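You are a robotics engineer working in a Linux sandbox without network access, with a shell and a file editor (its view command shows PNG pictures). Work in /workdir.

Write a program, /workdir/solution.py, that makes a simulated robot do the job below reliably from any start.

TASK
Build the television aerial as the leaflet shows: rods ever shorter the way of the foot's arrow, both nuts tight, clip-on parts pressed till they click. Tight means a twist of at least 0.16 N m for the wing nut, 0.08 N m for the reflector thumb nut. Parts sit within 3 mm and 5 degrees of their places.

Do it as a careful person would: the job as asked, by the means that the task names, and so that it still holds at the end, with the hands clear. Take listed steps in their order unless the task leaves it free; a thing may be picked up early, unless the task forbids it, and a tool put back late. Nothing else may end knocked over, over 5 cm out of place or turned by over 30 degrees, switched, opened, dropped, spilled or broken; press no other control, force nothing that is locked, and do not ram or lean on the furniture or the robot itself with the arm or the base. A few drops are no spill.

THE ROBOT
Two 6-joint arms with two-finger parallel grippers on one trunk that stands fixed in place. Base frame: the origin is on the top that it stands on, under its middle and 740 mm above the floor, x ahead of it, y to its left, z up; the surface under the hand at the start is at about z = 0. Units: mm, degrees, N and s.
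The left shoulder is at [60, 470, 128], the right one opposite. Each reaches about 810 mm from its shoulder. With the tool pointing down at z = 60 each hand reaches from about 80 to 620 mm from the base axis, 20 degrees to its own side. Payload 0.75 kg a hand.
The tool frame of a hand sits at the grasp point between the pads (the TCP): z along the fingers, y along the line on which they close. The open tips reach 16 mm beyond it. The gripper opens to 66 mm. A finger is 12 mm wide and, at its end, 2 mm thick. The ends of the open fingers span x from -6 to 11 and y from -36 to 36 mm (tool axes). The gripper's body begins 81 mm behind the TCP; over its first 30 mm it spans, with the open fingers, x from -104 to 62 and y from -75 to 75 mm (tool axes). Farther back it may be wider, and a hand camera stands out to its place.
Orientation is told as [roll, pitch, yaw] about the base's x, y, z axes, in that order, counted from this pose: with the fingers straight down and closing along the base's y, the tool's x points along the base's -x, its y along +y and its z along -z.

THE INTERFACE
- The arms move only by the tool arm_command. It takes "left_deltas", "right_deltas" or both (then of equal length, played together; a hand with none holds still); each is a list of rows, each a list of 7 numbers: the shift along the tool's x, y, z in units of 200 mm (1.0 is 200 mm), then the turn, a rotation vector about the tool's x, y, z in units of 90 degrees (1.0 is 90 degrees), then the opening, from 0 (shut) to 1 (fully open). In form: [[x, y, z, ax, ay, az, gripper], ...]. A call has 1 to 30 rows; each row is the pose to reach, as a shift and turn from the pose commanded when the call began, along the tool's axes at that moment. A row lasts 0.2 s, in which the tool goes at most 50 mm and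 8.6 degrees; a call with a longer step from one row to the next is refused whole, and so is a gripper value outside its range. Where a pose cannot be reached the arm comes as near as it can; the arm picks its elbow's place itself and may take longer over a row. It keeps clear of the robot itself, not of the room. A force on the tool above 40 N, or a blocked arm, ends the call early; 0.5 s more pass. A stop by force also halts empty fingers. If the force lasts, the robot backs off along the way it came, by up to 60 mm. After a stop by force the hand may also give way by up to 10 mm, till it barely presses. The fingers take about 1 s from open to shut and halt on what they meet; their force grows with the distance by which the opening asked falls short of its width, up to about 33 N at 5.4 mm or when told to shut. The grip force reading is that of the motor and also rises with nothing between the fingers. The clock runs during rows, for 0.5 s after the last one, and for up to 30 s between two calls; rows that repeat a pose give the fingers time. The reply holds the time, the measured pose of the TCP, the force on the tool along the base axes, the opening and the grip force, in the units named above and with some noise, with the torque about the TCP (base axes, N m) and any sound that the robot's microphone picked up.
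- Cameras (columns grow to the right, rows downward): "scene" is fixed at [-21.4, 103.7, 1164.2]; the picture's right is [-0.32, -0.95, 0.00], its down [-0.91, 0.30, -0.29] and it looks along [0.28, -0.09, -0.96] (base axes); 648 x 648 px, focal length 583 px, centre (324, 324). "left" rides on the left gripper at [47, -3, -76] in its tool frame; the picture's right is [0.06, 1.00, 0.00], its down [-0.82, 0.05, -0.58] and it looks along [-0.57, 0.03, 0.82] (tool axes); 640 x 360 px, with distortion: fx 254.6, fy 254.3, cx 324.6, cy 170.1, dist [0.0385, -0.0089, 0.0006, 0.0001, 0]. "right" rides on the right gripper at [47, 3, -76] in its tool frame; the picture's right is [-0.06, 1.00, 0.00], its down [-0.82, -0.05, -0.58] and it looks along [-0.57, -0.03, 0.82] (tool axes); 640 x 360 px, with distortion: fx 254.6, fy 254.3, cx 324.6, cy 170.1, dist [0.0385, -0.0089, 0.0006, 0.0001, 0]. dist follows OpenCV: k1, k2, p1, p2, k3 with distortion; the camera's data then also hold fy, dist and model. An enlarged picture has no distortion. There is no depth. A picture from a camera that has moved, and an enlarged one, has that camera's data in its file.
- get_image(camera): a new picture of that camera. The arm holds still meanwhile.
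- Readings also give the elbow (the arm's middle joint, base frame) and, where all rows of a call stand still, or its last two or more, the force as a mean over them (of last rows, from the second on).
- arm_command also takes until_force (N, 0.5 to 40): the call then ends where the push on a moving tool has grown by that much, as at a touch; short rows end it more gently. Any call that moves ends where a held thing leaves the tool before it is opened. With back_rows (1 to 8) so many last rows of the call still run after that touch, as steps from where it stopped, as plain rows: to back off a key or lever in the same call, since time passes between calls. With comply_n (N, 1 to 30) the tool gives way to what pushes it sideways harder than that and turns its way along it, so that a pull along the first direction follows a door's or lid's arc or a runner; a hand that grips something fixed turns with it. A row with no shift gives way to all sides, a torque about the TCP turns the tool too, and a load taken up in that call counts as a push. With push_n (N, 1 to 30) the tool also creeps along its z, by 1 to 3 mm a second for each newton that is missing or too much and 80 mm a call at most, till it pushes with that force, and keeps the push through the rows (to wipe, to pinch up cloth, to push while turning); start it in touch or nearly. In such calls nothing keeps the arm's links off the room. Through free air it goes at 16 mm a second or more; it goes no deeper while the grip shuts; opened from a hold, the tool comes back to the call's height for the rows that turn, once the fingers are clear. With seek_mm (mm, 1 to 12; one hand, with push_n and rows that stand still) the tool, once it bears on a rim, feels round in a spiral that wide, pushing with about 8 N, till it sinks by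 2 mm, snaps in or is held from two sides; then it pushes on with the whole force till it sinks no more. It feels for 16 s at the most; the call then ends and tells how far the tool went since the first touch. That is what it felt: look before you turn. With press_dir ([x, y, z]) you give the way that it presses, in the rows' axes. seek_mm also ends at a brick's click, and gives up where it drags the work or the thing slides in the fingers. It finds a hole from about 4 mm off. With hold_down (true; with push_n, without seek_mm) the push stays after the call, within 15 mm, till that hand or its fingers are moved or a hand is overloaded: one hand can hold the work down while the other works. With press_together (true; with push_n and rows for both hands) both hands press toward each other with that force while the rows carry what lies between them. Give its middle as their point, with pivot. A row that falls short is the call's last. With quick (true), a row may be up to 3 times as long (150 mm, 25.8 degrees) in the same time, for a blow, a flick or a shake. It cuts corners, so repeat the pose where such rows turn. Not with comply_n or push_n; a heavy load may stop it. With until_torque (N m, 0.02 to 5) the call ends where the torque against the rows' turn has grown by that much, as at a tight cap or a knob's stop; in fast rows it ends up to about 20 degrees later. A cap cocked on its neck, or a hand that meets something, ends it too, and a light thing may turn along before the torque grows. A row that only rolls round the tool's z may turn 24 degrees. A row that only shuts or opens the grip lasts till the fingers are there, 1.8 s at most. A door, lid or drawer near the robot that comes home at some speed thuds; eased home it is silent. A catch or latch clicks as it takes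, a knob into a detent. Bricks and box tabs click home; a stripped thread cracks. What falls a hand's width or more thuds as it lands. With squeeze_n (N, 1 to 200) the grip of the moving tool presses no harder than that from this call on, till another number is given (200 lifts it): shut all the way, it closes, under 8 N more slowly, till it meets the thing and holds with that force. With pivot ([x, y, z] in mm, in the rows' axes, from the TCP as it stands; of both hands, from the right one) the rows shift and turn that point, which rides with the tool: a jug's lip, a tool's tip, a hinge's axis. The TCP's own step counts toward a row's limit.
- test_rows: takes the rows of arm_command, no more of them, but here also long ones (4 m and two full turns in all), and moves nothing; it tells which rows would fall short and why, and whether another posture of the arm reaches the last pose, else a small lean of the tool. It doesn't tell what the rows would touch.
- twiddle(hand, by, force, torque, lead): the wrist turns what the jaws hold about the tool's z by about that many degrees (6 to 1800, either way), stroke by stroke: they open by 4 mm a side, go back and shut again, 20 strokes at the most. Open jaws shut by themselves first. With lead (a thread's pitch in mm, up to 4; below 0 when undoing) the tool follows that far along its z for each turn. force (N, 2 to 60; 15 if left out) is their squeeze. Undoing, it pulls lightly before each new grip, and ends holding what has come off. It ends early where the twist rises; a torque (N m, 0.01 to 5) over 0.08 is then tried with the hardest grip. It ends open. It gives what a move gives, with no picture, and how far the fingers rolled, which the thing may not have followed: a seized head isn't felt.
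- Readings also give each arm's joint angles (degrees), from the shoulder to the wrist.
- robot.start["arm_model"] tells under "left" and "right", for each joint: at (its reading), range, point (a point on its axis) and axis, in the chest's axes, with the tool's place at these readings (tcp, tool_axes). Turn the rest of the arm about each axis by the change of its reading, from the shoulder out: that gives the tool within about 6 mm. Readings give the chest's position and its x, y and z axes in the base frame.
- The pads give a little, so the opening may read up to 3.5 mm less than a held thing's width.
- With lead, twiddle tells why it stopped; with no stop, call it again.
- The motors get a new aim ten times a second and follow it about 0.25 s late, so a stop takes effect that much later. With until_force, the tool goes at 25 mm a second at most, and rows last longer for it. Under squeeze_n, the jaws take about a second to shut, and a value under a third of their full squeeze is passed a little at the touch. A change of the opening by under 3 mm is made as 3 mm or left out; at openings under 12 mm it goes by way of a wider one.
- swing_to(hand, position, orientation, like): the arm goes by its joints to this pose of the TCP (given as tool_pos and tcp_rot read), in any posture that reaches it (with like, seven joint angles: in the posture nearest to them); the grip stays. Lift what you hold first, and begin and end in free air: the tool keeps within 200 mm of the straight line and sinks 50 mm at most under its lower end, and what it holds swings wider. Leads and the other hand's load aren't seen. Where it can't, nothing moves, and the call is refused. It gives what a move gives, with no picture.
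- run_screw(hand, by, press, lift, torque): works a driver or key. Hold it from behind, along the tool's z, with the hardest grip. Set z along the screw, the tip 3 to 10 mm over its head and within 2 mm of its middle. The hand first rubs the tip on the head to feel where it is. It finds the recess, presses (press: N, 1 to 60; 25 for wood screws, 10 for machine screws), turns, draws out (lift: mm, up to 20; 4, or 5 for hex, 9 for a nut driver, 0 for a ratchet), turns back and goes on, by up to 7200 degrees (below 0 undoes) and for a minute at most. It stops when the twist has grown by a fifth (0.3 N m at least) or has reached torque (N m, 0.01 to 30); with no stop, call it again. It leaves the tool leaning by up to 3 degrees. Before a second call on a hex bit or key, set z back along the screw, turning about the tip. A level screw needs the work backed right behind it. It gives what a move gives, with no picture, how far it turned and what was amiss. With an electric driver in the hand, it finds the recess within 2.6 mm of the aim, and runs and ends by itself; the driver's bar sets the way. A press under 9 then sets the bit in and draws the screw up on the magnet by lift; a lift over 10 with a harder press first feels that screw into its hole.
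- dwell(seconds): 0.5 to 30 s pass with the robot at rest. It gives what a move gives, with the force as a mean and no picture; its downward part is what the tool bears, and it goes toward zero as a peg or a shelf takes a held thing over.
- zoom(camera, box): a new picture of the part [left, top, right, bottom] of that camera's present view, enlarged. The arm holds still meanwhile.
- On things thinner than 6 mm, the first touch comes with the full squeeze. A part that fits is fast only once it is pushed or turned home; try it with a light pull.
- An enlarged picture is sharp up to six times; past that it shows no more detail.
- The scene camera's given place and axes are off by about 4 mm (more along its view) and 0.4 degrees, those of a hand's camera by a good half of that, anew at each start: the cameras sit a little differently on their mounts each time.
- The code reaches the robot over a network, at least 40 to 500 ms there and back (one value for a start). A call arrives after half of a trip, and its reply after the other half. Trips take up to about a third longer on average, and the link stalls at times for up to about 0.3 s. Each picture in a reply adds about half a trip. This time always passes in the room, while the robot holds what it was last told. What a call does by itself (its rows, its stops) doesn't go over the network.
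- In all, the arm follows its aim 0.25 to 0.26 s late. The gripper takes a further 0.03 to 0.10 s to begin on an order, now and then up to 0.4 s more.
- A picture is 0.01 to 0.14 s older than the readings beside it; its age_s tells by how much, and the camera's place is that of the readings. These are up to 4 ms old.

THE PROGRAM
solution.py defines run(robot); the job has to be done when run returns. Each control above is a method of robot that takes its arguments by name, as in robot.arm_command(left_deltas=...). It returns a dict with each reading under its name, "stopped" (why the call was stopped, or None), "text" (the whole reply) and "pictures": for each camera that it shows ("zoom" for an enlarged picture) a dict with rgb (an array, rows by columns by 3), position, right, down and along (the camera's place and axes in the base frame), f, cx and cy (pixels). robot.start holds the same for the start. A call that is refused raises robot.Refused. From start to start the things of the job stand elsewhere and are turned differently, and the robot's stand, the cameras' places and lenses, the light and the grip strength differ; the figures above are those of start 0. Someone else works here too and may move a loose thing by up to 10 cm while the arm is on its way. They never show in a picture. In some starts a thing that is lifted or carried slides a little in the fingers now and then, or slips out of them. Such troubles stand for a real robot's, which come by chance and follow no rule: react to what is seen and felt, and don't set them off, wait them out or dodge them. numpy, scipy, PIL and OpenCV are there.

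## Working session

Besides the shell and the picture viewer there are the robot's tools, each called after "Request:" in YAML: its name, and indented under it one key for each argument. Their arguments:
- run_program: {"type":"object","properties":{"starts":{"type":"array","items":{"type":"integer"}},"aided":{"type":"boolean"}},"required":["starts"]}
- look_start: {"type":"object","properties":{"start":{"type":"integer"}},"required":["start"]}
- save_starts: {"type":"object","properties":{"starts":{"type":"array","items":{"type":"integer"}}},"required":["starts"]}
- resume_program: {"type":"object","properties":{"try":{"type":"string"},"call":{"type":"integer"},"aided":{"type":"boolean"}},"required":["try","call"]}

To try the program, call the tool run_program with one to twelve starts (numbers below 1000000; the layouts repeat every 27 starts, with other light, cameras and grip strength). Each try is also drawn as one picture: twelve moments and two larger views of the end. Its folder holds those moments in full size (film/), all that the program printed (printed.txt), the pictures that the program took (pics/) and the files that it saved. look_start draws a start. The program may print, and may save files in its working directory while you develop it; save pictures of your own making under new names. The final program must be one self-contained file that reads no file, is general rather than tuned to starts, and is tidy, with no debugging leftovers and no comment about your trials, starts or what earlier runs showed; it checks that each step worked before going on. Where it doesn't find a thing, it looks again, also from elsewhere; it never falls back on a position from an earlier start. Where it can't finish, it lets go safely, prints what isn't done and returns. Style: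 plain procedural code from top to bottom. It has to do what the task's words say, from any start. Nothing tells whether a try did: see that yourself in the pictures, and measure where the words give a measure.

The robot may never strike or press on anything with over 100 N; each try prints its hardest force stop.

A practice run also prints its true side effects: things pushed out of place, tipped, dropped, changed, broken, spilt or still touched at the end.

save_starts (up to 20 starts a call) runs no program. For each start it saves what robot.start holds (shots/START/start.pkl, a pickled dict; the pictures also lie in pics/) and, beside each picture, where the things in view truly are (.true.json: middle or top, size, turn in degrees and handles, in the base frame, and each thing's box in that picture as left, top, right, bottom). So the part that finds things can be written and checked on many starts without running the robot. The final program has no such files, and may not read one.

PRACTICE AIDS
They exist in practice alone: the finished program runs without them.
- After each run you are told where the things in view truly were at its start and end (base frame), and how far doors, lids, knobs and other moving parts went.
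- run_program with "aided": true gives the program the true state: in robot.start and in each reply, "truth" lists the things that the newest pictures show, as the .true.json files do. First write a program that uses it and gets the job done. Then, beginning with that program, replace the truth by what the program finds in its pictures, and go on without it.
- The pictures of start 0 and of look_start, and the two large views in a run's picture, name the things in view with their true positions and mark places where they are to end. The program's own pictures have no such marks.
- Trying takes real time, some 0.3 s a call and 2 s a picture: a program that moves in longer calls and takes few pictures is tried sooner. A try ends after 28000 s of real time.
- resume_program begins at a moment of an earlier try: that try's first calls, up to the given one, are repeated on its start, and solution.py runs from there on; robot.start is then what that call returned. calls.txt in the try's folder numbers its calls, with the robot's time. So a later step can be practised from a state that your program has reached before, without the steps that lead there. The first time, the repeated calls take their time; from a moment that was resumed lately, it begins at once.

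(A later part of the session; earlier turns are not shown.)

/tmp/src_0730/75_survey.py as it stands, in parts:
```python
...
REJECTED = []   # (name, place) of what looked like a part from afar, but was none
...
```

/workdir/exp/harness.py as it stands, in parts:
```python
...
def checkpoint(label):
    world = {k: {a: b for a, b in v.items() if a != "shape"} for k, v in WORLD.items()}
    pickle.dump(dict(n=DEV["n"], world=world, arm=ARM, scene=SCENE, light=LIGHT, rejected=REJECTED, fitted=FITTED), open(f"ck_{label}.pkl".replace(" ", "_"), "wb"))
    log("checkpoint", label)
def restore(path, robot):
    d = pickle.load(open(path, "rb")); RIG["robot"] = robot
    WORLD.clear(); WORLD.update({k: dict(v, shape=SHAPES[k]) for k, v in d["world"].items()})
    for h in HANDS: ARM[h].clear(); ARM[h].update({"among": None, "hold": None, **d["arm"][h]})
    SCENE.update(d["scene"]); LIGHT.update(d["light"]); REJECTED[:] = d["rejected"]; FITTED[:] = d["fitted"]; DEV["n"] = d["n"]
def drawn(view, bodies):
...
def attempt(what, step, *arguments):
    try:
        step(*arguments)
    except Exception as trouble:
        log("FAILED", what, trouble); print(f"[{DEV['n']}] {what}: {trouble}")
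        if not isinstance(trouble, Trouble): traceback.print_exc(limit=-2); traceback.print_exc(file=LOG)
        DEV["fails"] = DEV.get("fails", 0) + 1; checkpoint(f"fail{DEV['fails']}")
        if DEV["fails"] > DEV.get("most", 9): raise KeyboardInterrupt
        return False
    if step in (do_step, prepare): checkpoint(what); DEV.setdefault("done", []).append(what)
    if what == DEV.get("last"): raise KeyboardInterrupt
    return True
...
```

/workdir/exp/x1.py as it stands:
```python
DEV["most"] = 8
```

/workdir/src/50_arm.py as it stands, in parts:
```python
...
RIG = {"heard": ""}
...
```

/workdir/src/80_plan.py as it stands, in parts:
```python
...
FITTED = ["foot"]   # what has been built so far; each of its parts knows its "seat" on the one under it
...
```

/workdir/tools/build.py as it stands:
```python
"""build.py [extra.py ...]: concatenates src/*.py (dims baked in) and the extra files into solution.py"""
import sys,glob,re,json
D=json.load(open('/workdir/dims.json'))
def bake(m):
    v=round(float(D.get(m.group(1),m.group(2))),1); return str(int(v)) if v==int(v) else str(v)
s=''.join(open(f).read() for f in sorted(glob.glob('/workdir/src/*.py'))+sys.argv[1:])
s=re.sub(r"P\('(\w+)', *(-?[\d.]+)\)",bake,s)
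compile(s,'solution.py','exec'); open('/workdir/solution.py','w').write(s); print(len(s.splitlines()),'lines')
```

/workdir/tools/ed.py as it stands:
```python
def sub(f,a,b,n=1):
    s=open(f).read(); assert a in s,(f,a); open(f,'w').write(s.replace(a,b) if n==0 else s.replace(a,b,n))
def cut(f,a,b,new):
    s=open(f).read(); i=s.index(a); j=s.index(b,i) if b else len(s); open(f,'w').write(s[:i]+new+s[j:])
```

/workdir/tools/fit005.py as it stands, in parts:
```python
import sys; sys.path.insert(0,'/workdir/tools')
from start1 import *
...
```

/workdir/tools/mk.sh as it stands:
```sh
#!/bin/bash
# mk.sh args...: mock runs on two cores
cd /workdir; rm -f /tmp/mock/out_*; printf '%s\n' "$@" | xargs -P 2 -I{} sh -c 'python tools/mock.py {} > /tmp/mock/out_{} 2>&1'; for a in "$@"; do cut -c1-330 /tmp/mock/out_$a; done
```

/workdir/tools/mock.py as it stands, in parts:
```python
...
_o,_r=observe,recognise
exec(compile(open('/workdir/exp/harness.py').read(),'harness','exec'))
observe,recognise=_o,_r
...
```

```bash
cd /workdir; cat src/70_find.py
```

```text
# ---------------------------------------------------------------- finding things whose place is not known
# A colour is a range of log(red / green), log(blue / green) and log brightness, in the light that makes the mat MAT.

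MAT = np.array([-0.33, -0.14, 0.0], np.float32)
COLOURS = {"metal": ((-0.15, 0.05), (-0.12, 0.05), (-0.25, 2)), "grey": ((-0.08, 0.02), (-0.04, 0.04), (-0.15, 0.9)),
           "white": ((-0.08, 0.05), (-0.1, 0.03), (0.2, 2)), "black": ((-0.12, 0.05), (-0.06, 0.06), (-3, -0.35)),
           "dark": ((-0.1, 0.05), (-0.05, 0.08), (-3, -0.1)), "red": ((0.6, 2), (-0.25, 0.05), (-0.8, 0.4)),
           "orange": ((0.35, 0.8), (-1.1, -0.45), (-0.5, 0.5)), "yellow": ((0, 0.2), (-2, -0.8), (-0.35, 0.7)),
           "green": ((-1.1, -0.5), (-0.8, -0.35), (-0.7, 0.3)), "blue": ((-0.7, -0.25), (0.38, 0.9), (-0.7, 0.3)),
           "brass": ((-0.05, 0.3), (-1.1, -0.58), (-0.8, 0.3)), "board": ((-0.5, -0.3), (-0.55, -0.32), (-0.8, -0.2)),
           "mat": ((-0.4, -0.26), (-0.18, -0.1), (-0.35, 0.3)), "wood": ((0.05, 0.25), (-0.42, -0.22), (-0.5, 0.4)),
           "mixed": ((-0.5, 0.7), (-1, 0.1), (-2, 0.3))}
LABELS = {colour: i + 1 for i, colour in enumerate(COLOURS)}
LIGHT = {}   # camera -> how it shows the mat

UPRIGHT, UPTURNED, ON_SIDE, ON_END = np.eye(3), rot(EX, 180), rot(EX, 90), rot(EY, 90)
# For each part, in the order of the search: the colour and the point to look for, and the ways in which it may lie,
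# each with the turn about the vertical after which it looks the same again.
LOOKS = {"foot": ("black", (0, 0, 30), [(rot(EZ, yaw), 90) for yaw in (0, 90, 180, 270)]),
         "dipole": ("black", (0, 0, 12), [(UPRIGHT, 180), (UPTURNED, 180), (ON_END, 360)]),
         "reflector": ("black", (-15, 0, 0), [(UPRIGHT, 360), (ON_END.T, 360), (rot(EY, 115), 360)]),
         "lid": ("grey", (0, 0, 0), [(UPRIGHT, 180), (UPTURNED, 180)]),
         "boom": ("metal", (0, 0, -7.5), [(UPRIGHT, 180)]),
         "mast": ("metal", (0, 0, 50), [(ON_SIDE, 360), (UPRIGHT, 180), (rot(EY, 77), 360)]),
         **{colour: (colour, (0, 0, 2), [(UPRIGHT, 180), (ON_END, 360), (rot(EY, 120), 360), (UPTURNED, 180)]) for colour in RODS},
         "balun": ("board", (0, 0, 2), [(UPRIGHT, 180), (rot(EX, 120), 360), (rot(EY, 116), 360)]),
         "clamp": ("metal", (0, 0, 0), [(UPRIGHT, 180), (UPTURNED, 180), (ON_SIDE, 360), (ON_END, 360)]),
         "wing nut": ("metal", (0, 0, 7), [(ON_SIDE, 360), (UPRIGHT, 180), (UPTURNED, 180), (rot(EX, 124), 360)]),
         "thumb nut": ("brass", (0, 0, 8), [(UPRIGHT, 1), (UPTURNED, 1), (ON_SIDE, 360)]),
         "cap": ("red", (0, 0, 8), [(UPRIGHT, 1), (UPTURNED, 1), (ON_SIDE, 360)])}
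PLATES = ("mat", "dark", "wood")   # colours of faces on which things may lie


def tints(image):
    red, green, blue = np.moveaxis(np.log(image + 12), -1, 0)
    return np.stack([red - green, blue - green, np.log(image.mean(-1) + 12)], -1)


def likeness(tint, colour):
    low, high = np.array(COLOURS[colour], np.float32).T
    beyond = np.maximum(np.maximum(low - tint, tint - high), 0) / np.array([0.07, 0.07, 0.18], np.float32)
    return 1 / (1 + np.sum(beyond * beyond, -1)) ** 1.5


def paint(view, bodies, skip=()):
    """A picture of the bodies in which each pixel holds the label of its colour."""
    canvas, back = np.zeros(view["size"][::-1], np.uint8), inv(view["camera"]["T"])
    for body in bodies:
        for solid in sorted(body["shape"]["solids"], key=lambda s: -s["size"]):
            corners = apply(back @ body["T"], solid["corners"])
            if corners[:, 2].max() > 20 and solid["colour"] not in skip:
                corners[:, 2] = np.maximum(corners[:, 2], 5)
                hull = cv2.convexHull(np.int32(16 * np.clip(project(view, corners), -2e4, 2e4)))
                cv2.fillConvexPoly(canvas, hull, LABELS[solid["colour"]], shift=4)
    return canvas


def light_of(view):
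    """How the view shows the mat; where too little of it is in sight, as that camera last did."""
    name, tint = view["camera"].get("hand", "scene"), tints(view["image"][::5, ::5])
    if "board" in WORLD:
        mat = paint(view, [*WORLD.values(), *blind(view)])[::5, ::5] == LABELS["mat"]
        if mat.sum() > 400:
            LIGHT[name] = np.median(tint[mat], 0)
    green = tint[..., 0] + tint[..., 1]
    return LIGHT.get(name, np.median(tint[green <= np.percentile(green, 20)], 0))


def free_pixels(level, known):
    return level["clear"] & (cv2.dilate(paint(level, known, PLATES), np.ones((3, 3))) == 0)


def level_view(view, low, high, scale, known=()):
    """The view as from the same eye looking straight down, of the bench from low to high at scale pixels a mm."""
    eye, down = view["camera"]["T"][:3, 3], UPTURNED
    out = {"camera": {"T": pose(eye, down)}, "f": scale * (eye[2] - 12), "faint": view["faint"], "scale": scale,
           "centre": scale * np.array([eye[0] - low[0], high[1] - eye[1]]),
           "size": np.int32(scale * np.subtract(high, low)[:2])}
    lenses = [np.array([[v["f"], 0, v["centre"][0]], [0, v["f"], v["centre"][1]], [0, 0, 1]]) for v in (view, out)]
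    warp, size = lenses[1] @ down.T @ view["camera"]["T"][:3, :3] @ np.linalg.inv(lenses[0]), out["size"].tolist()
    if "light" not in view:
        view["light"] = light_of(view)
        view["clear"] = cv2.erode(np.uint8((paint(view, blind(view)) == 0) & view["image"].any(2)), np.ones((9, 9)))
    out["image"] = cv2.warpPerspective(view["image"], warp, size, borderMode=cv2.BORDER_REPLICATE)
    out["clear"] = cv2.warpPerspective(view["clear"], warp, size) > 0
    out["free"] = free_pixels(out, known)
    out["tint"] = tints(out["image"]) - view["light"] + MAT
    coarse = cv2.resize(np.uint8(np.clip(128 + 80 * out["tint"], 0, 255)), None, fx=0.33 / scale, fy=0.33 / scale)
    ground = (np.float32(cv2.resize(cv2.medianBlur(coarse, 27), size)) - 128) / 80
    out["odd"] = np.minimum(np.linalg.norm((out["tint"] - ground) * np.float32([5, 5, 3]), axis=2), 1)
    return out


def support_height(points):
    """The height of the bench, a board or the foot's plate under each of the points."""
    height = np.zeros(len(points))
    for name in ("board", "tray", "foot"):
        if name in WORLD:
            plate = WORLD[name]["shape"]["solids"][0]["corners"].max(0)
            inside = np.all(np.abs(apply(inv(WORLD[name]["T"]), points)[:, :2]) < plate[:2], 1)
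            height[inside] = WORLD[name]["T"][2, 3] + plate[2]
    return height


def laid_down(T, shape, eye):
    """The pose moved along the line of sight till the shape rests on what is under it."""
    points = apply(T, shape["probes"])
    ray = eye - apply(T, shape["centre"])
    ground = support_height(points)
    rise = np.max(ground - points[:, 2]) if np.mean(ground > ground.min()) > 0.25 else ground.min() - points[:, 2].min()
    return shifted(T, ray / ray[2] * rise)


def slide(level, shape, T, reach, near=None):
    """Slides the shape over the level view by up to reach mm; gives the best score and pose.

    With near (a pixel), only what lies round that counts."""
    body, reach = body_at(T, shape), int(reach * level["scale"])
    if ("maps", id(shape)) not in level:
        wanted = {solid["colour"] for solid in shape["solids"]}
        colours = [np.where(level["free"], likeness(level["tint"], c), np.float32(0.25)) if c in wanted else None for c in COLOURS]
        level["maps", id(shape)] = np.where(level["free"], edge_maps(level, 1), np.float32(0.25)), colours
    edges, colours = level["maps", id(shape)]
    _, pixels, normals, _ = outline(level, body, most=150 if near is None else 500, border=-reach)
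    labels = paint(dict(level, f=level["f"] / 2, centre=level["centre"] / 2, size=level["size"] // 2), [body])
    inside = cv2.findNonZero(labels)
    inside = np.zeros((0, 2), int) if inside is None else inside.reshape(-1, 2)
    if near is not None:
        keep = np.flatnonzero(np.linalg.norm(pixels - near, axis=1) < 36 * level["scale"])
        pixels, normals = pixels[keep[::1 + len(keep) // 70]], normals[keep[::1 + len(keep) // 70]]
        inside = inside[np.linalg.norm(2 * inside - near, axis=1) < 36 * level["scale"]]
    if len(pixels) < 8 or not len(inside):
        return 0, T
    found = labels[inside[:, 1], inside[:, 0]]
    groups = [inside[found == label] for label in np.unique(found)]
    inside = np.vstack([g[np.linspace(0, len(g) - 1, 6 + 30 * len(g) // len(inside)).astype(int)] for g in groups])
    scores = (0.6 * slide_scores(edges, directions(normals), pixels, reach, level["size"])
              + 0.4 * slide_scores(colours, labels[inside[:, 1], inside[:, 0]] - 1, 2 * inside, reach, level["size"]))
    v, u = np.unravel_index(np.argmax(scores), scores.shape)
    mm = (level["camera"]["T"][2, 3] - middle(body)[2]) / level["f"]
    return scores[v, u], shifted(T, mm * np.array([u - reach, reach - v, 0]))


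def best_slide(level, shape, poses, reach, near=None):
    return max((slide(level, shape, T, reach, near) for T in poses), key=lambda result: result[0])


def turns_about(T, point, angles):
    return [pose(point, rot(EZ, angle)) @ pose(-point) @ T for angle in angles]


def whole_boom(level, T):
    """From a pose that lies somewhere along the boom, the one that has both ends right."""
    for _ in range(2):
        T = best_slide(level, SHAPES["boom"], [T @ pose(EX * x) for x in range(-200, 201, 20)], 11)[1]
        score, T = best_slide(level, SHAPES["boom"], turns_about(T, T[:3, 3], np.arange(-3, 4) * 0.4), 4)
    return score, T


def guesses(view, name, spot, known, reach=10):
    """The likeliest poses, with scores, of the part whose marked point shows near this spot of the bench."""
    _, anchor, rests = LOOKS[name]
    shape, eye = SHAPES[name], view["camera"]["T"][:3, 3]
    large, half = shape["radius"] > 40, (2 if name == "boom" else 1.2) * shape["radius"] + reach + 35
    level = level_view(view, spot - half, spot + half, 1.0 if large else 1.5, known)
    near, found = project(level, apply(inv(level["camera"]["T"]), spot)) if large else None, []
    for rest, period in rests:
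        starts = turns_about(pose(spot - rest @ anchor, rest), spot, range(0, period, 15))
        tries = [slide(level, shape, laid_down(T, shape, eye), reach, near) for T in starts]
        scores = np.array([score for score, _ in tries])
        peaks = np.flatnonzero((scores >= np.roll(scores, 1)) & (scores >= np.roll(scores, -1)) & (scores > 0.36))
        for score, T in (tries[i] for i in peaks[np.argsort(-scores[peaks])][:2]):
            for step in (4, 1.3) if large else (5,):
                score, T = best_slide(level, shape, turns_about(T, apply(T, anchor), np.arange(-2, 3) * step), 5)
            found.append((score, T))
    if name == "boom" and found:
        return [whole_boom(level, max(found, key=lambda f: f[0])[1])]
    if name == "mast":
        found = [best_slide(level, shape, [T @ pose(EZ * z) for z in (-30, -15, 0, 15, 30)], 8) if T[2, 2] < 0.5 else (score, T)
                 for score, T in found + [(0, T @ pose(EZ * 100, UPTURNED)) for _, T in found]]
    return found


def seeds(level, name, count):
    """The spots of the bench that stand out most in the colour and size of the part, and by how much."""
    colour, scale = LOOKS[name][0], level["scale"]
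    size = np.linalg.norm(np.ptp(np.vstack([s["corners"] for s in SHAPES[name]["solids"] if s["colour"] == colour]), axis=0))
    like = cv2.GaussianBlur(likeness(level["tint"], colour) * level["odd"] * level["free"], (0, 0), 2 * scale)
    _, patches, boxes, centres = cv2.connectedComponentsWithStats(np.uint8(like > 0.25))
    fitting = np.exp(-0.4 * np.abs(np.log(np.hypot(boxes[:, 2], boxes[:, 3]) / (scale * size)))) * (np.arange(len(boxes)) > 0)
    strength = cv2.GaussianBlur(like, (0, 0), 4.5 * scale) * np.float32(fitting)[patches]
    rows, columns = np.nonzero(patches)
    strength[rows, columns] *= 1 - 0.3 * np.tanh(np.hypot(*((columns, rows) - centres[patches[rows, columns]].T)) / (scale * size))
    strength[paint(level, [WORLD[n] for n in ("tray", "foot") if n in WORLD and n != name]) > 0] *= 0.4
    out = []
    while len(out) < count and strength.max() > 0.05:
        v, u = np.unravel_index(np.argmax(strength), strength.shape)
        out.append((strength[v, u], level["camera"]["T"][:3, 3] * [1, 1, 0] + [*((u, v) - level["centre"]) * [1, -1] / scale, 12]))
        strength[patches == patches[v, u]] *= 0.6
        cv2.circle(strength, (int(u), int(v)), int(22 * scale), 0, -1)
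    return out


def rest_tie(body):
    """A loose part lies on what is under it, about as flat as it does now; at a board's edge that is less sure."""
    up, points = np.abs(body["T"][2, :3]), apply(body["T"], body["shape"]["probes"])
    edge = np.ptp(support_height(points + 4 * np.sign(points - middle(body)))) > 1
    return tie(None, body, 6 - (2 if edge else 5) * up ** 8, 12 if edge else 4 + 6 * up)


def best_views(views, body, known):
    """The views, one a camera and three at most, that show the body best."""
    if len(views) == 1:
        return views
    worth, chosen = [], {}
    for view in views:
        local = apply(inv(view["camera"]["T"]), middle(body))
        off = np.abs(project(view, local) - view["size"] / 2) - view["size"] / 2
        near = local[2] > 20 and off.max() * local[2] < body["shape"]["radius"] * view["f"]
        points = apply(body["T"], body["shape"]["probes"][::1 + len(body["shape"]["probes"]) // 40])
        pixels = project(view, apply(inv(view["camera"]["T"]), points))
        inside = points[np.all((pixels > 0) & (pixels < view["size"]), 1) & near]
        shown = in_sight(view["camera"]["T"][:3, 3], inside, [*known, *blind(view)]).sum() if len(inside) else 0
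        worth.append(shown / len(points) * min(view["f"] / np.linalg.norm(local), 3))
    for i in np.argsort(worth)[::-1]:
        if worth[i] > 0.5 * max(worth):
            chosen.setdefault(id(views[i]["camera"]), views[i])
    return list(chosen.values())[:3]


def best_twin(views, body, known):
    """The boom either way round, on any face and slid along itself: the pose whose ends, pegs and stud the views bear out."""
    shape, slides, options = body["shape"], np.arange(-30, 30.1, 0.5), []
    for yaw, roll in itertools.product((0, 180), (0, 90, 180, 270)):
        T, evidence = body["T"] @ pose(-7.5 * EZ, rot(EZ, yaw) @ rot(EX, roll)) @ pose(7.5 * EZ), np.zeros(len(slides))
        for view in views:
            index, _, normals, _ = outline(view, body_at(T, shape), known, 4000, border=-40)
            across = np.abs(shape["along"][index, 0]) < 0.7
            pixels = project(view, apply(inv(view["camera"]["T"]) @ T, shape["points"][index[across]] + slides[:, None, None] * EX))
            sides = [np.clip(np.round(pixels + s * normals[across]), 0, view["size"] - 1).astype(int) for s in (-1.5, 1.5)]
            a, b = (view["image"][side[..., 1], side[..., 0]] for side in sides)
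            contrast = np.linalg.norm(a - b, axis=2) / (1.5 * (a + b).mean(2) + 90)
            strength = contrast ** 2 / (contrast ** 2 + (2 * view["faint"]) ** 2)
            evidence += (strength * np.all((pixels > 2) & (pixels < view["size"] - 3), 2)).sum(1)
        options.append((evidence.max() - np.median(evidence), T @ pose(slides[np.argmax(evidence)] * EX)))
    return max(options, key=lambda option: option[0])[1]


def colour_score(view, name, body, known):
    """How well the colours in and round the body's outline agree with it, and which share of it is in sight."""
    low = middle(body) - 1.3 * body["shape"]["radius"] - 35
    level = level_view(view, low, 2 * middle(body) - low, 1.0 if body["shape"]["radius"] > 40 else 1.5, known)
    labels, own = paint(level, [body]), LOOKS[name][0]
    likes = {colour: likeness(level["tint"][where], colour) for colour, label in LABELS.items()
             if (where := (labels == label) & level["free"]).any()}
    if own not in likes:
        return 0.0, 0.0
    ring = (cv2.dilate(labels, np.ones((11, 11))) > 0) & (cv2.dilate(labels, np.ones((5, 5))) == 0) & level["free"]
    spill = np.sum(likeness(level["tint"][ring], own) * level["odd"][ring]) / (1 + ring.sum())
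    return (likes[own].mean() + np.concatenate([*likes.values()]).mean()) / 2 - spill, level["free"][labels > 0].mean()


def wrong_end(view, body):
    """Whether the end of the cap that faces the camera is the other one, as told by the dark of its bore."""
    T = inv(view["camera"]["T"]) @ body["T"]
    facing = unit(T[:3, 3]) @ T[:3, 2]
    rings = [apply(T, circle((0, 0, 0 if facing > 0 else 17), EZ, diameter, 12)) for diameter in (5, 13)]
    pixels = [np.clip(project(view, ring), 0, view["size"] - 1).astype(int) for ring in rings]
    inner, outer = (view["image"][at[:, 1], at[:, 0]].mean() for at in pixels)
    return abs(facing) > 0.5 and (inner < 0.85 * outer) != (facing > 0)


def judge(views, name, T, known):
    """The part fitted to the views from this pose on, with how well its edges and colours agree with them."""
    body, eye = body_at(T, SHAPES[name], edges=0.0, colour=0.0, shown=0.0, seen=0), views[0]["camera"]["T"][:3, 3]
    body["T"] = laid_down(T, body["shape"], eye)
    views = best_views(views, body, known)
    if not views:
        return body
    fit(views, [body], [body], [rest_tie(body)], known, search=5 * (len(views) > 1), rounds=(9, 6))
    if name == "boom":
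        body["T"] = best_twin(views, body, known)
    _, matches = fit(views, [body], [body], [rest_tie(body)], known, rounds=(4, 3), most=1500)
    if len(views) == 1:
        body["T"] = laid_down(body["T"], body["shape"], eye)
    if body["seen"] > 25:
        colours, shares = np.array([colour_score(view, name, body, known) for view in views]).T
        body.update(edges=np.concatenate([m["weight"] for m in matches]).mean(), shown=shares.max(),
                    colour=np.average(colours, weights=shares + 1e-6))
        body["edges"] -= 0.15 * (name == "cap" and wrong_end(views[0], body))
    return body


def recognise(views, name, spots, known, reach=10, also=()):
    """The best fit of the part near any of the spots, each of which goes with a view; or None."""
    found = sorted((g for view, spot in spots for g in guesses(view, name, spot, known, reach)), key=lambda g: -g[0])
    poses = [*also] + [T for score, T in found[:6] if score > max(0.4, found[0][0] - 0.15)]
    bodies = [judge(views, name, T, known) for T in poses]
    for body in bodies:
        rivals = max(b["seen"] for b in bodies if np.linalg.norm(middle(b) - middle(body)) < 20 + 0.5 * b["shape"]["radius"])
        body["score"] = body["edges"] + 0.5 * body["colour"]
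        body["rank"] = body["score"] + 0.2 * body["shown"] - 0.6 * (body["edges"] - 0.3) * (1 - body["seen"] / max(rivals, 1))
    return max(bodies, key=lambda body: body["rank"], default=None)


def find_fixtures(view):
    """Finds the kit's board, the tray of leads and the leaflet, and corrects the fixed camera's pose by the board."""
    level = level_view(view, (-150, -1150), (850, 900), 0.4)
    score, T = best_slide(level, SHAPES["board"], [pose((340, 0, 0), rot(EZ, yaw)) for yaw in range(-100, -79, 2)], 330)
    board = WORLD["board"] = body_at(T, SHAPES["board"])
    fit([view], [board], [board, SCENE], [tie(None, SCENE, 5, 0.5), tie(None, board, (9, 9, 0.01), (0.01, 0.01, 2))],
        rounds=(14, 8, 4), most=600)
    if board["matched"] < 0.4:
        raise Trouble("the kit's board is not in sight")
    del view["light"]
    whole = dict(make_view(SCENE["picture"], SCENE), blind=RIG["arms at start"])
    level = level_view(whole, (-150, -1150), (1250, 900), 0.4)
    for name, places in (("tray", [(580, 0, 0)]), ("leaflet", [(x, 185, 0) for x in range(-160, 161, 40)])):
        T = best_slide(level, SHAPES[name], [board["T"] @ pose(place) for place in places], 30)[1]
        body = WORLD[name] = body_at(T, SHAPES[name])
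        fit([view, whole], [body], [body], [tie(None, body, (20, 20, 0.01), (0.01, 0.01, 3))], search=15)
```

```bash
cd /workdir; rm runs/03[5-9]_start0/ck_survey.pkl; cat > /tmp/p.py <<'E'
import sys; sys.path.insert(0,'/workdir/tools')
from ed import *
f='/workdir/exp/harness.py'
sub(f,"if step in (do_step, prepare): checkpoint(what)","if step in (do_step, prepare) and not (what == 'survey' and len(FITTED) > 1): checkpoint(what)")
sub(f,"rejected=REJECTED, fitted=FITTED)","rejected=REJECTED, fitted=FITTED, heard=RIG['heard'])")
sub(f,'DEV["n"] = d["n"]','DEV["n"] = d["n"]; RIG["heard"] = d.get("heard", "")')
E
python /tmp/p.py; python tools/build.py exp/harness.py exp/x1.py; tools/mk.sh 0 7
```

```text
2685 lines
--- 0
calls 771 cpu 65 picks 20 aside ['lid'] nowhere [] explored 0 hits {}
--- 7
calls 868 cpu 87 picks 23 aside ['green', 'yellow', 'blue', 'white'] nowhere [] explored 0 hits {}
```

Request:
resume_program:
  try: "034_start0"
  call: 1111

```text
start 0: the program ran to its end; ended at 2398 s after 383 calls; force stops 0; side effects: none; picture: runs/040_start0/film.png
truly, at the start (base frame, mm): aerial boom middle [103.0, -77.0, 12.0], turned -95.0 degrees; boom clamp middle [158.0, -344.0, 10.0], turned 174.0 degrees; reflector grid middle [411.0, 456.0, 58.0], turned 97.0 degrees; balun board middle [400.0, 285.0, 24.0], turned -90.0 degrees; aerial mast middle [151.0, 312.0, 15.0], turned 7.0 degrees; wing nut middle [229.0, -373.0, 15.0], turned 19.0 degrees; red aerial rod middle [385.0, -330.0, 21.0], turned -90.0 degrees; orange aerial rod middle [385.0, -225.0, 21.0], turned -90.0 degrees; yellow aerial rod middle [385.0, -400.0, 21.0], turned -90.0 degrees; green aerial rod middle [385.0, -295.0, 21.0], turned -90.0 degrees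; blue aerial rod middle [385.0, -365.0, 21.0], turned -90.0 degrees; white aerial rod middle [385.0, -260.0, 21.0], turned -90.0 degrees; reflector thumb nut middle [177.0, -306.0, 15.0], turned -132.0 degrees; dipole loop middle [360.0, 350.0, 26.0], turned -90.0 degrees; grey dipole lid middle [298.0, 257.0, 13.0], turned -127.0 degrees; red dust cap middle [469.0, 307.0, 17.0], turned 77.0 degrees
truly, at the end (base frame, mm): aerial boom middle [365.0, 30.0, 130.0], turned -90.0 degrees; boom clamp middle [365.0, 29.0, 131.0], turned 90.0 degrees; reflector grid middle [364.0, 215.0, 171.0], turned -90.0 degrees; balun board middle [365.0, 149.0, 156.0], turned 90.0 degrees; aerial mast middle [365.0, 30.0, 83.0], turned 90.0 degrees; wing nut middle [365.0, 30.0, 145.0], turned 97.0 degrees; red aerial rod middle [365.0, 85.0, 134.0], turned 90.0 degrees; orange aerial rod middle [365.0, -14.0, 134.0], turned 90.0 degrees; yellow aerial rod middle [365.0, -54.0, 134.0], turned 90.0 degrees; green aerial rod middle [365.0, -94.0, 134.0], turned -90.0 degrees; blue aerial rod middle [366.0, -133.0, 134.0], turned -90.0 degrees; white aerial rod middle [366.0, -171.0, 134.0], turned -90.0 degrees; reflector thumb nut middle [364.0, 200.0, 143.0], turned -11.0 degrees; dipole loop middle [364.0, 150.0, 139.0], turned 90.0 degrees; grey dipole lid middle [364.0, 150.0, 155.0], turned -90.0 degrees; red dust cap middle [364.0, 150.0, 169.0], turned -48.0 degrees
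The aerial is built.
calls 1494 cpu 69
```

```bash
cd /workdir; grep -v "observe\|grip \[\|settle\|offset" runs/040_start0/log.txt | cut -c1-170 | head -120
```

```text
[1111] checkpoint mast
[1111] checkpoint boom
[1111] checkpoint clamp
[1111] checkpoint wing nut
[1111] checkpoint reflector
[1111] checkpoint thumb nut
[1111] checkpoint dipole
[1111] checkpoint balun
[1111] checkpoint lid
[1111] > do_step cap 0
[1111] > inspect cap
[1116]   recognise cap {'score': 1.12, 'edges': 0.67, 'colour': 0.91, 'shown': 1.0, 'seen': 195.0} off [0.5 2.7]
[1116] < inspect True
[1116] > plan cap True
[1116] < plan leg(left w16/28 at [471. 307.   8.] lean 0 up 1.0 out 40 q36 -> left w16/28 at [366. 149. 159.] lean 0 up 1.0 out 1 q37 last True)
[1116] > pick_up cap left w16/28 at [471. 307.   8.] lean 0 up 1.0 out 40 q36
[1136] > lower_into_place left -60 4.0
[1151] > let_go left 28
[1157]   SEAT cap False [0.14 0.28 1.79] [-0.26 -0.72  0.  ] 0.81
[1157] > reach_part cap 0
[1173] < reach_part left
[1174] > press left cap
[1175]     press F [-1.   1.8  9.1] z [367.4 150.1 178.9] w 3.5
[1176]     press F [ 0.5 -1.1 15.7] z [367.3 150.2 178.8] w 3.5
[1177]     press F [ 0.9 -0.8 19.4] z [367.4 150.2 178.6] w 3.5
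[1178]    ! arm_command {'heard': 'snap'}
[1178]     press F [-1.8  2.4 23.2] z [367.3 150.4 177.5] w 3.5
[1179]     press F [-4.9  6.4  2.2] z [367.3 150.3 177.9] w 3.5
[1179] > let_go left 4
[1181] checkpoint cap
[1181] > do_step red 0
[1181] > inspect red
[1187] < inspect True
[1187] > plan red True
[1189] < plan leg(right w14/26 at [ 381. -330.   20.] lean 1 up 1.0 out 40 q50 -> right w14/26 at [200.   0.  20.] lean 0 up 1.0 out 40 q36 last False)
[1189] > pick_up red right w14/26 at [ 381. -330.   20.] lean 1 up 1.0 out 40 q50
[1202] > put_down right right w14/26 at [200.   0.  20.] lean 0 up 1.0 out 40 q35
[1206] > let_go right 26
[1208] > inspect red
[1217] < inspect True
[1218] > plan red True
[1219] < plan leg(left w14/26 at [200.   2.  20.] lean 0 up 1.0 out 40 q35 -> left w14/26 at [366.  85. 132.] lean 0 up 1.0 out 1 q38 last True)
[1219] > pick_up red left w14/26 at [200.   2.  20.] lean 0 up 1.0 out 40 q35
[1240] > lower_into_place left 0 4.0
[1250] > press left red
[1251]     press F [-0.8  0.1  8.4] z [364.8  85.4 138. ] w 13.2
[1252]     press F [ 1.1 -1.6 13.4] z [364.8  85.5 137.8] w 13.2
[1253]     press F [ 0.2 -0.2 15.8] z [364.7  85.7 137.7] w 13.2
[1254]    ! arm_command {'heard': 'snap'}
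[1254]     press F [ 2.8 -5.  21.3] z [364.5  85.5 136.5] w 13.2
[1255]     press F [ 1.8 -3.7  3.5] z [364.4  85.4 136.7] w 13.2
[1255] > let_go left 26
[1261]   SEAT red False [-0.01  0.04 -0.15] [ 0.03  0.75 -0.02] 0.78
[1261] checkpoint red
[1261] > do_step orange 0
[1261] > inspect orange
[1266]   recognise orange {'score': 1.06, 'edges': 0.78, 'colour': 0.56, 'shown': 0.95, 'seen': 745.0} off [0.9 0.6]
[1266] < inspect True
[1266] > plan orange True
[1266] < plan leg(right w14/26 at [ 383. -224.   20.] lean 10 up 1.0 out 40 q43 -> right w14/26 at [365. -11. 132.] lean 10 up 1.0 out 1 q23 last True)
[1266] > pick_up orange right w14/26 at [ 383. -224.   20.] lean 10 up 1.0 out 40 q43
[1291] > lower_into_place right 0 4.0
[1302] > press right orange
[1303]     press F [ 4.8  7.7 15.4] z [364.2 -14.6 137. ] w 13.2
[1304]     press F [ 3.   2.3 17.2] z [364.3 -14.7 137. ] w 13.2
[1305]     press F [ 5.8  5.6 21.9] z [364.4 -14.8 136.9] w 13.2
[1306]     press F [ 4.2  1.2 20.8] z [364.5 -14.8 136.9] w 13.2
[1307]    ! arm_command {'heard': 'snap'}
[1307]     press F [ 9.  11.1 31.1] z [364.5 -14.7 135.4] w 13.2
[1308]     press F [-3.5 -5.1 -2.2] z [364.3 -14.  135.4] w 13.2
[1308] > let_go right 26
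[1314]   SEAT orange False [ 0.31  0.07 -0.5 ] [-0.1  -0.41 -0.2 ] 0.79
[1314] checkpoint orange
[1314] > do_step yellow 0
[1314] > inspect yellow
[1320] < inspect True
[1320] > plan yellow True
[1320] < plan leg(right w14/26 at [ 381. -400.   20.] lean 0 up 1.0 out 40 q46 -> right w14/26 at [365. -54. 132.] lean 0 up 1.0 out 1 q29 last True)
[1320] > pick_up yellow right w14/26 at [ 381. -400.   20.] lean 0 up 1.0 out 40 q46
[1337] > lower_into_place right 0 4.0
[1348] > press right yellow
[1349]     press F [-1.5 -3.  10.5] z [364.5 -53.7 137.7] w 13.2
[1350]     press F [ 2.   2.3 17.5] z [364.5 -53.9 137.5] w 13.2
[1351]     press F [ 1.6  1.1 19.2] z [364.5 -54.  137.5] w 13.2
[1352]    ! arm_command {'heard': 'snap'}
[1352]     press F [ 3.7  5.5 26.1] z [364.4 -54.3 136.7] w 13.2
[1353]     press F [ 0.1 -1.1  1.9] z [364.2 -53.9 136.7] w 13.2
[1353] > let_go right 26
[1359]   SEAT yellow False [ 0.51 -0.08 -0.49] [-0.16  0.06 -0.76] 0.84
[1359] checkpoint yellow
[1359] > do_step green 0
[1359] > inspect green
[1365] < inspect True
[1365] > plan green True
[1365] < plan leg(right w14/26 at [ 381. -294.   20.] lean 1 up 1.0 out 40 q50 -> right w14/26 at [362. -87. 132.] lean 0 up 1.0 out 1 q34 last True)
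[1365] > pick_up green right w14/26 at [ 381. -294.   20.] lean 1 up 1.0 out 40 q50
[1381] > lower_into_place right -180 4.0
[1392] > press right green
[1393]     press F [-2.8 -2.5  9.3] z [363.7 -92.4 137.3] w 13.2
[1394]     press F [-1.5 -1.8 14.5] z [363.8 -92.4 137.2] w 13.2
[1395]    ! arm_command {'heard': 'snap'}
[1395]     press F [-0.1 -1.4 20.1] z [363.9 -92.9 136. ] w 13.2
[1396]     press F [-3.  -4.7  0.6] z [363.6 -92.6 136. ] w 13.2
[1396] > let_go right 26
[1402]   SEAT green False [ 0.8   0.16 -0.63] [-0.15 -0.29 -0.09] 0.82
[1402] checkpoint green
[1402] > do_step blue 0
[1402] > inspect blue
[1408] < inspect True
[1408] > plan blue True
[1408] < plan leg(right w14/26 at [ 382. -365.   20.] lean 0 up 1.0 out 40 q48 -> right w14/26 at [ 364. -134.  132.] lean 0 up 1.0 out 1 q39 last True)
[1408] > pick_up blue right w14/26 at [ 382. -365.   20.] lean 0 up 1.0 out 40 q48
[1424] > lower_into_place right 180 4.0
[1435] > press right blue
[1436]     press F [ 2.3  2.3 13.9] z [ 363.3 -131.9  137.4] w 13.2
[1437]     press F [ 0.3  0.4 14.4] z [ 363.2 -132.   137.4] w 13.2
[1438]    ! arm_command {'heard': 'snap'}
[1438]     press F [ 2.4  1.5 20.2] z [ 363.2 -132.4  136.3] w 13.2
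[1439]     press F [0.7 1.5 6.3] z [ 363.  -132.1  136.2] w 13.2
[1439] > let_go right 26
```

View /workdir/runs/040_start0/film.png

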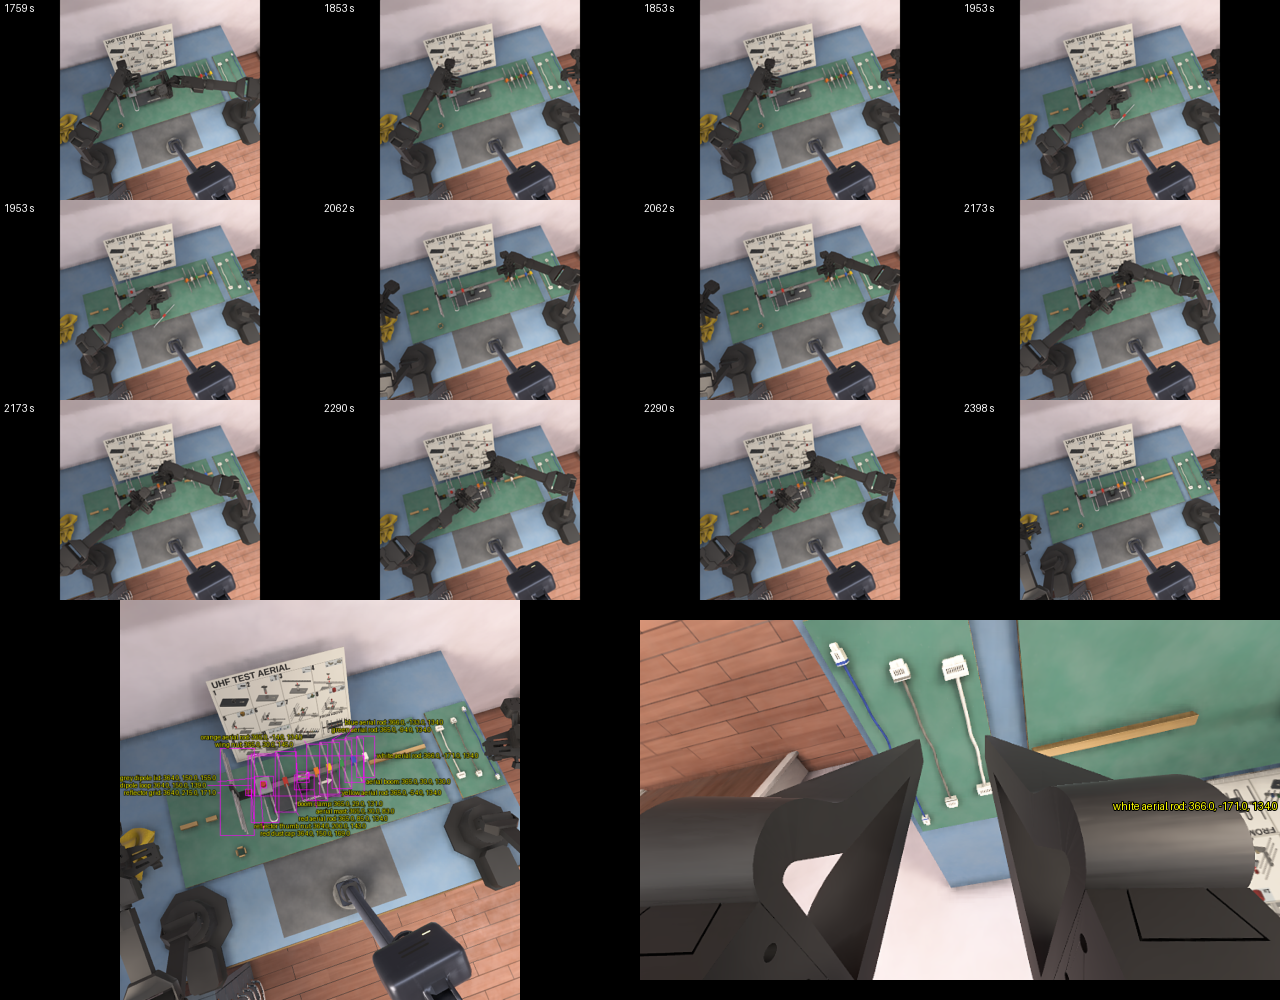

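```bash
cd /workdir; rm resume.txt; cp -r src /tmp/src_0740
```

```text
(no output)
```

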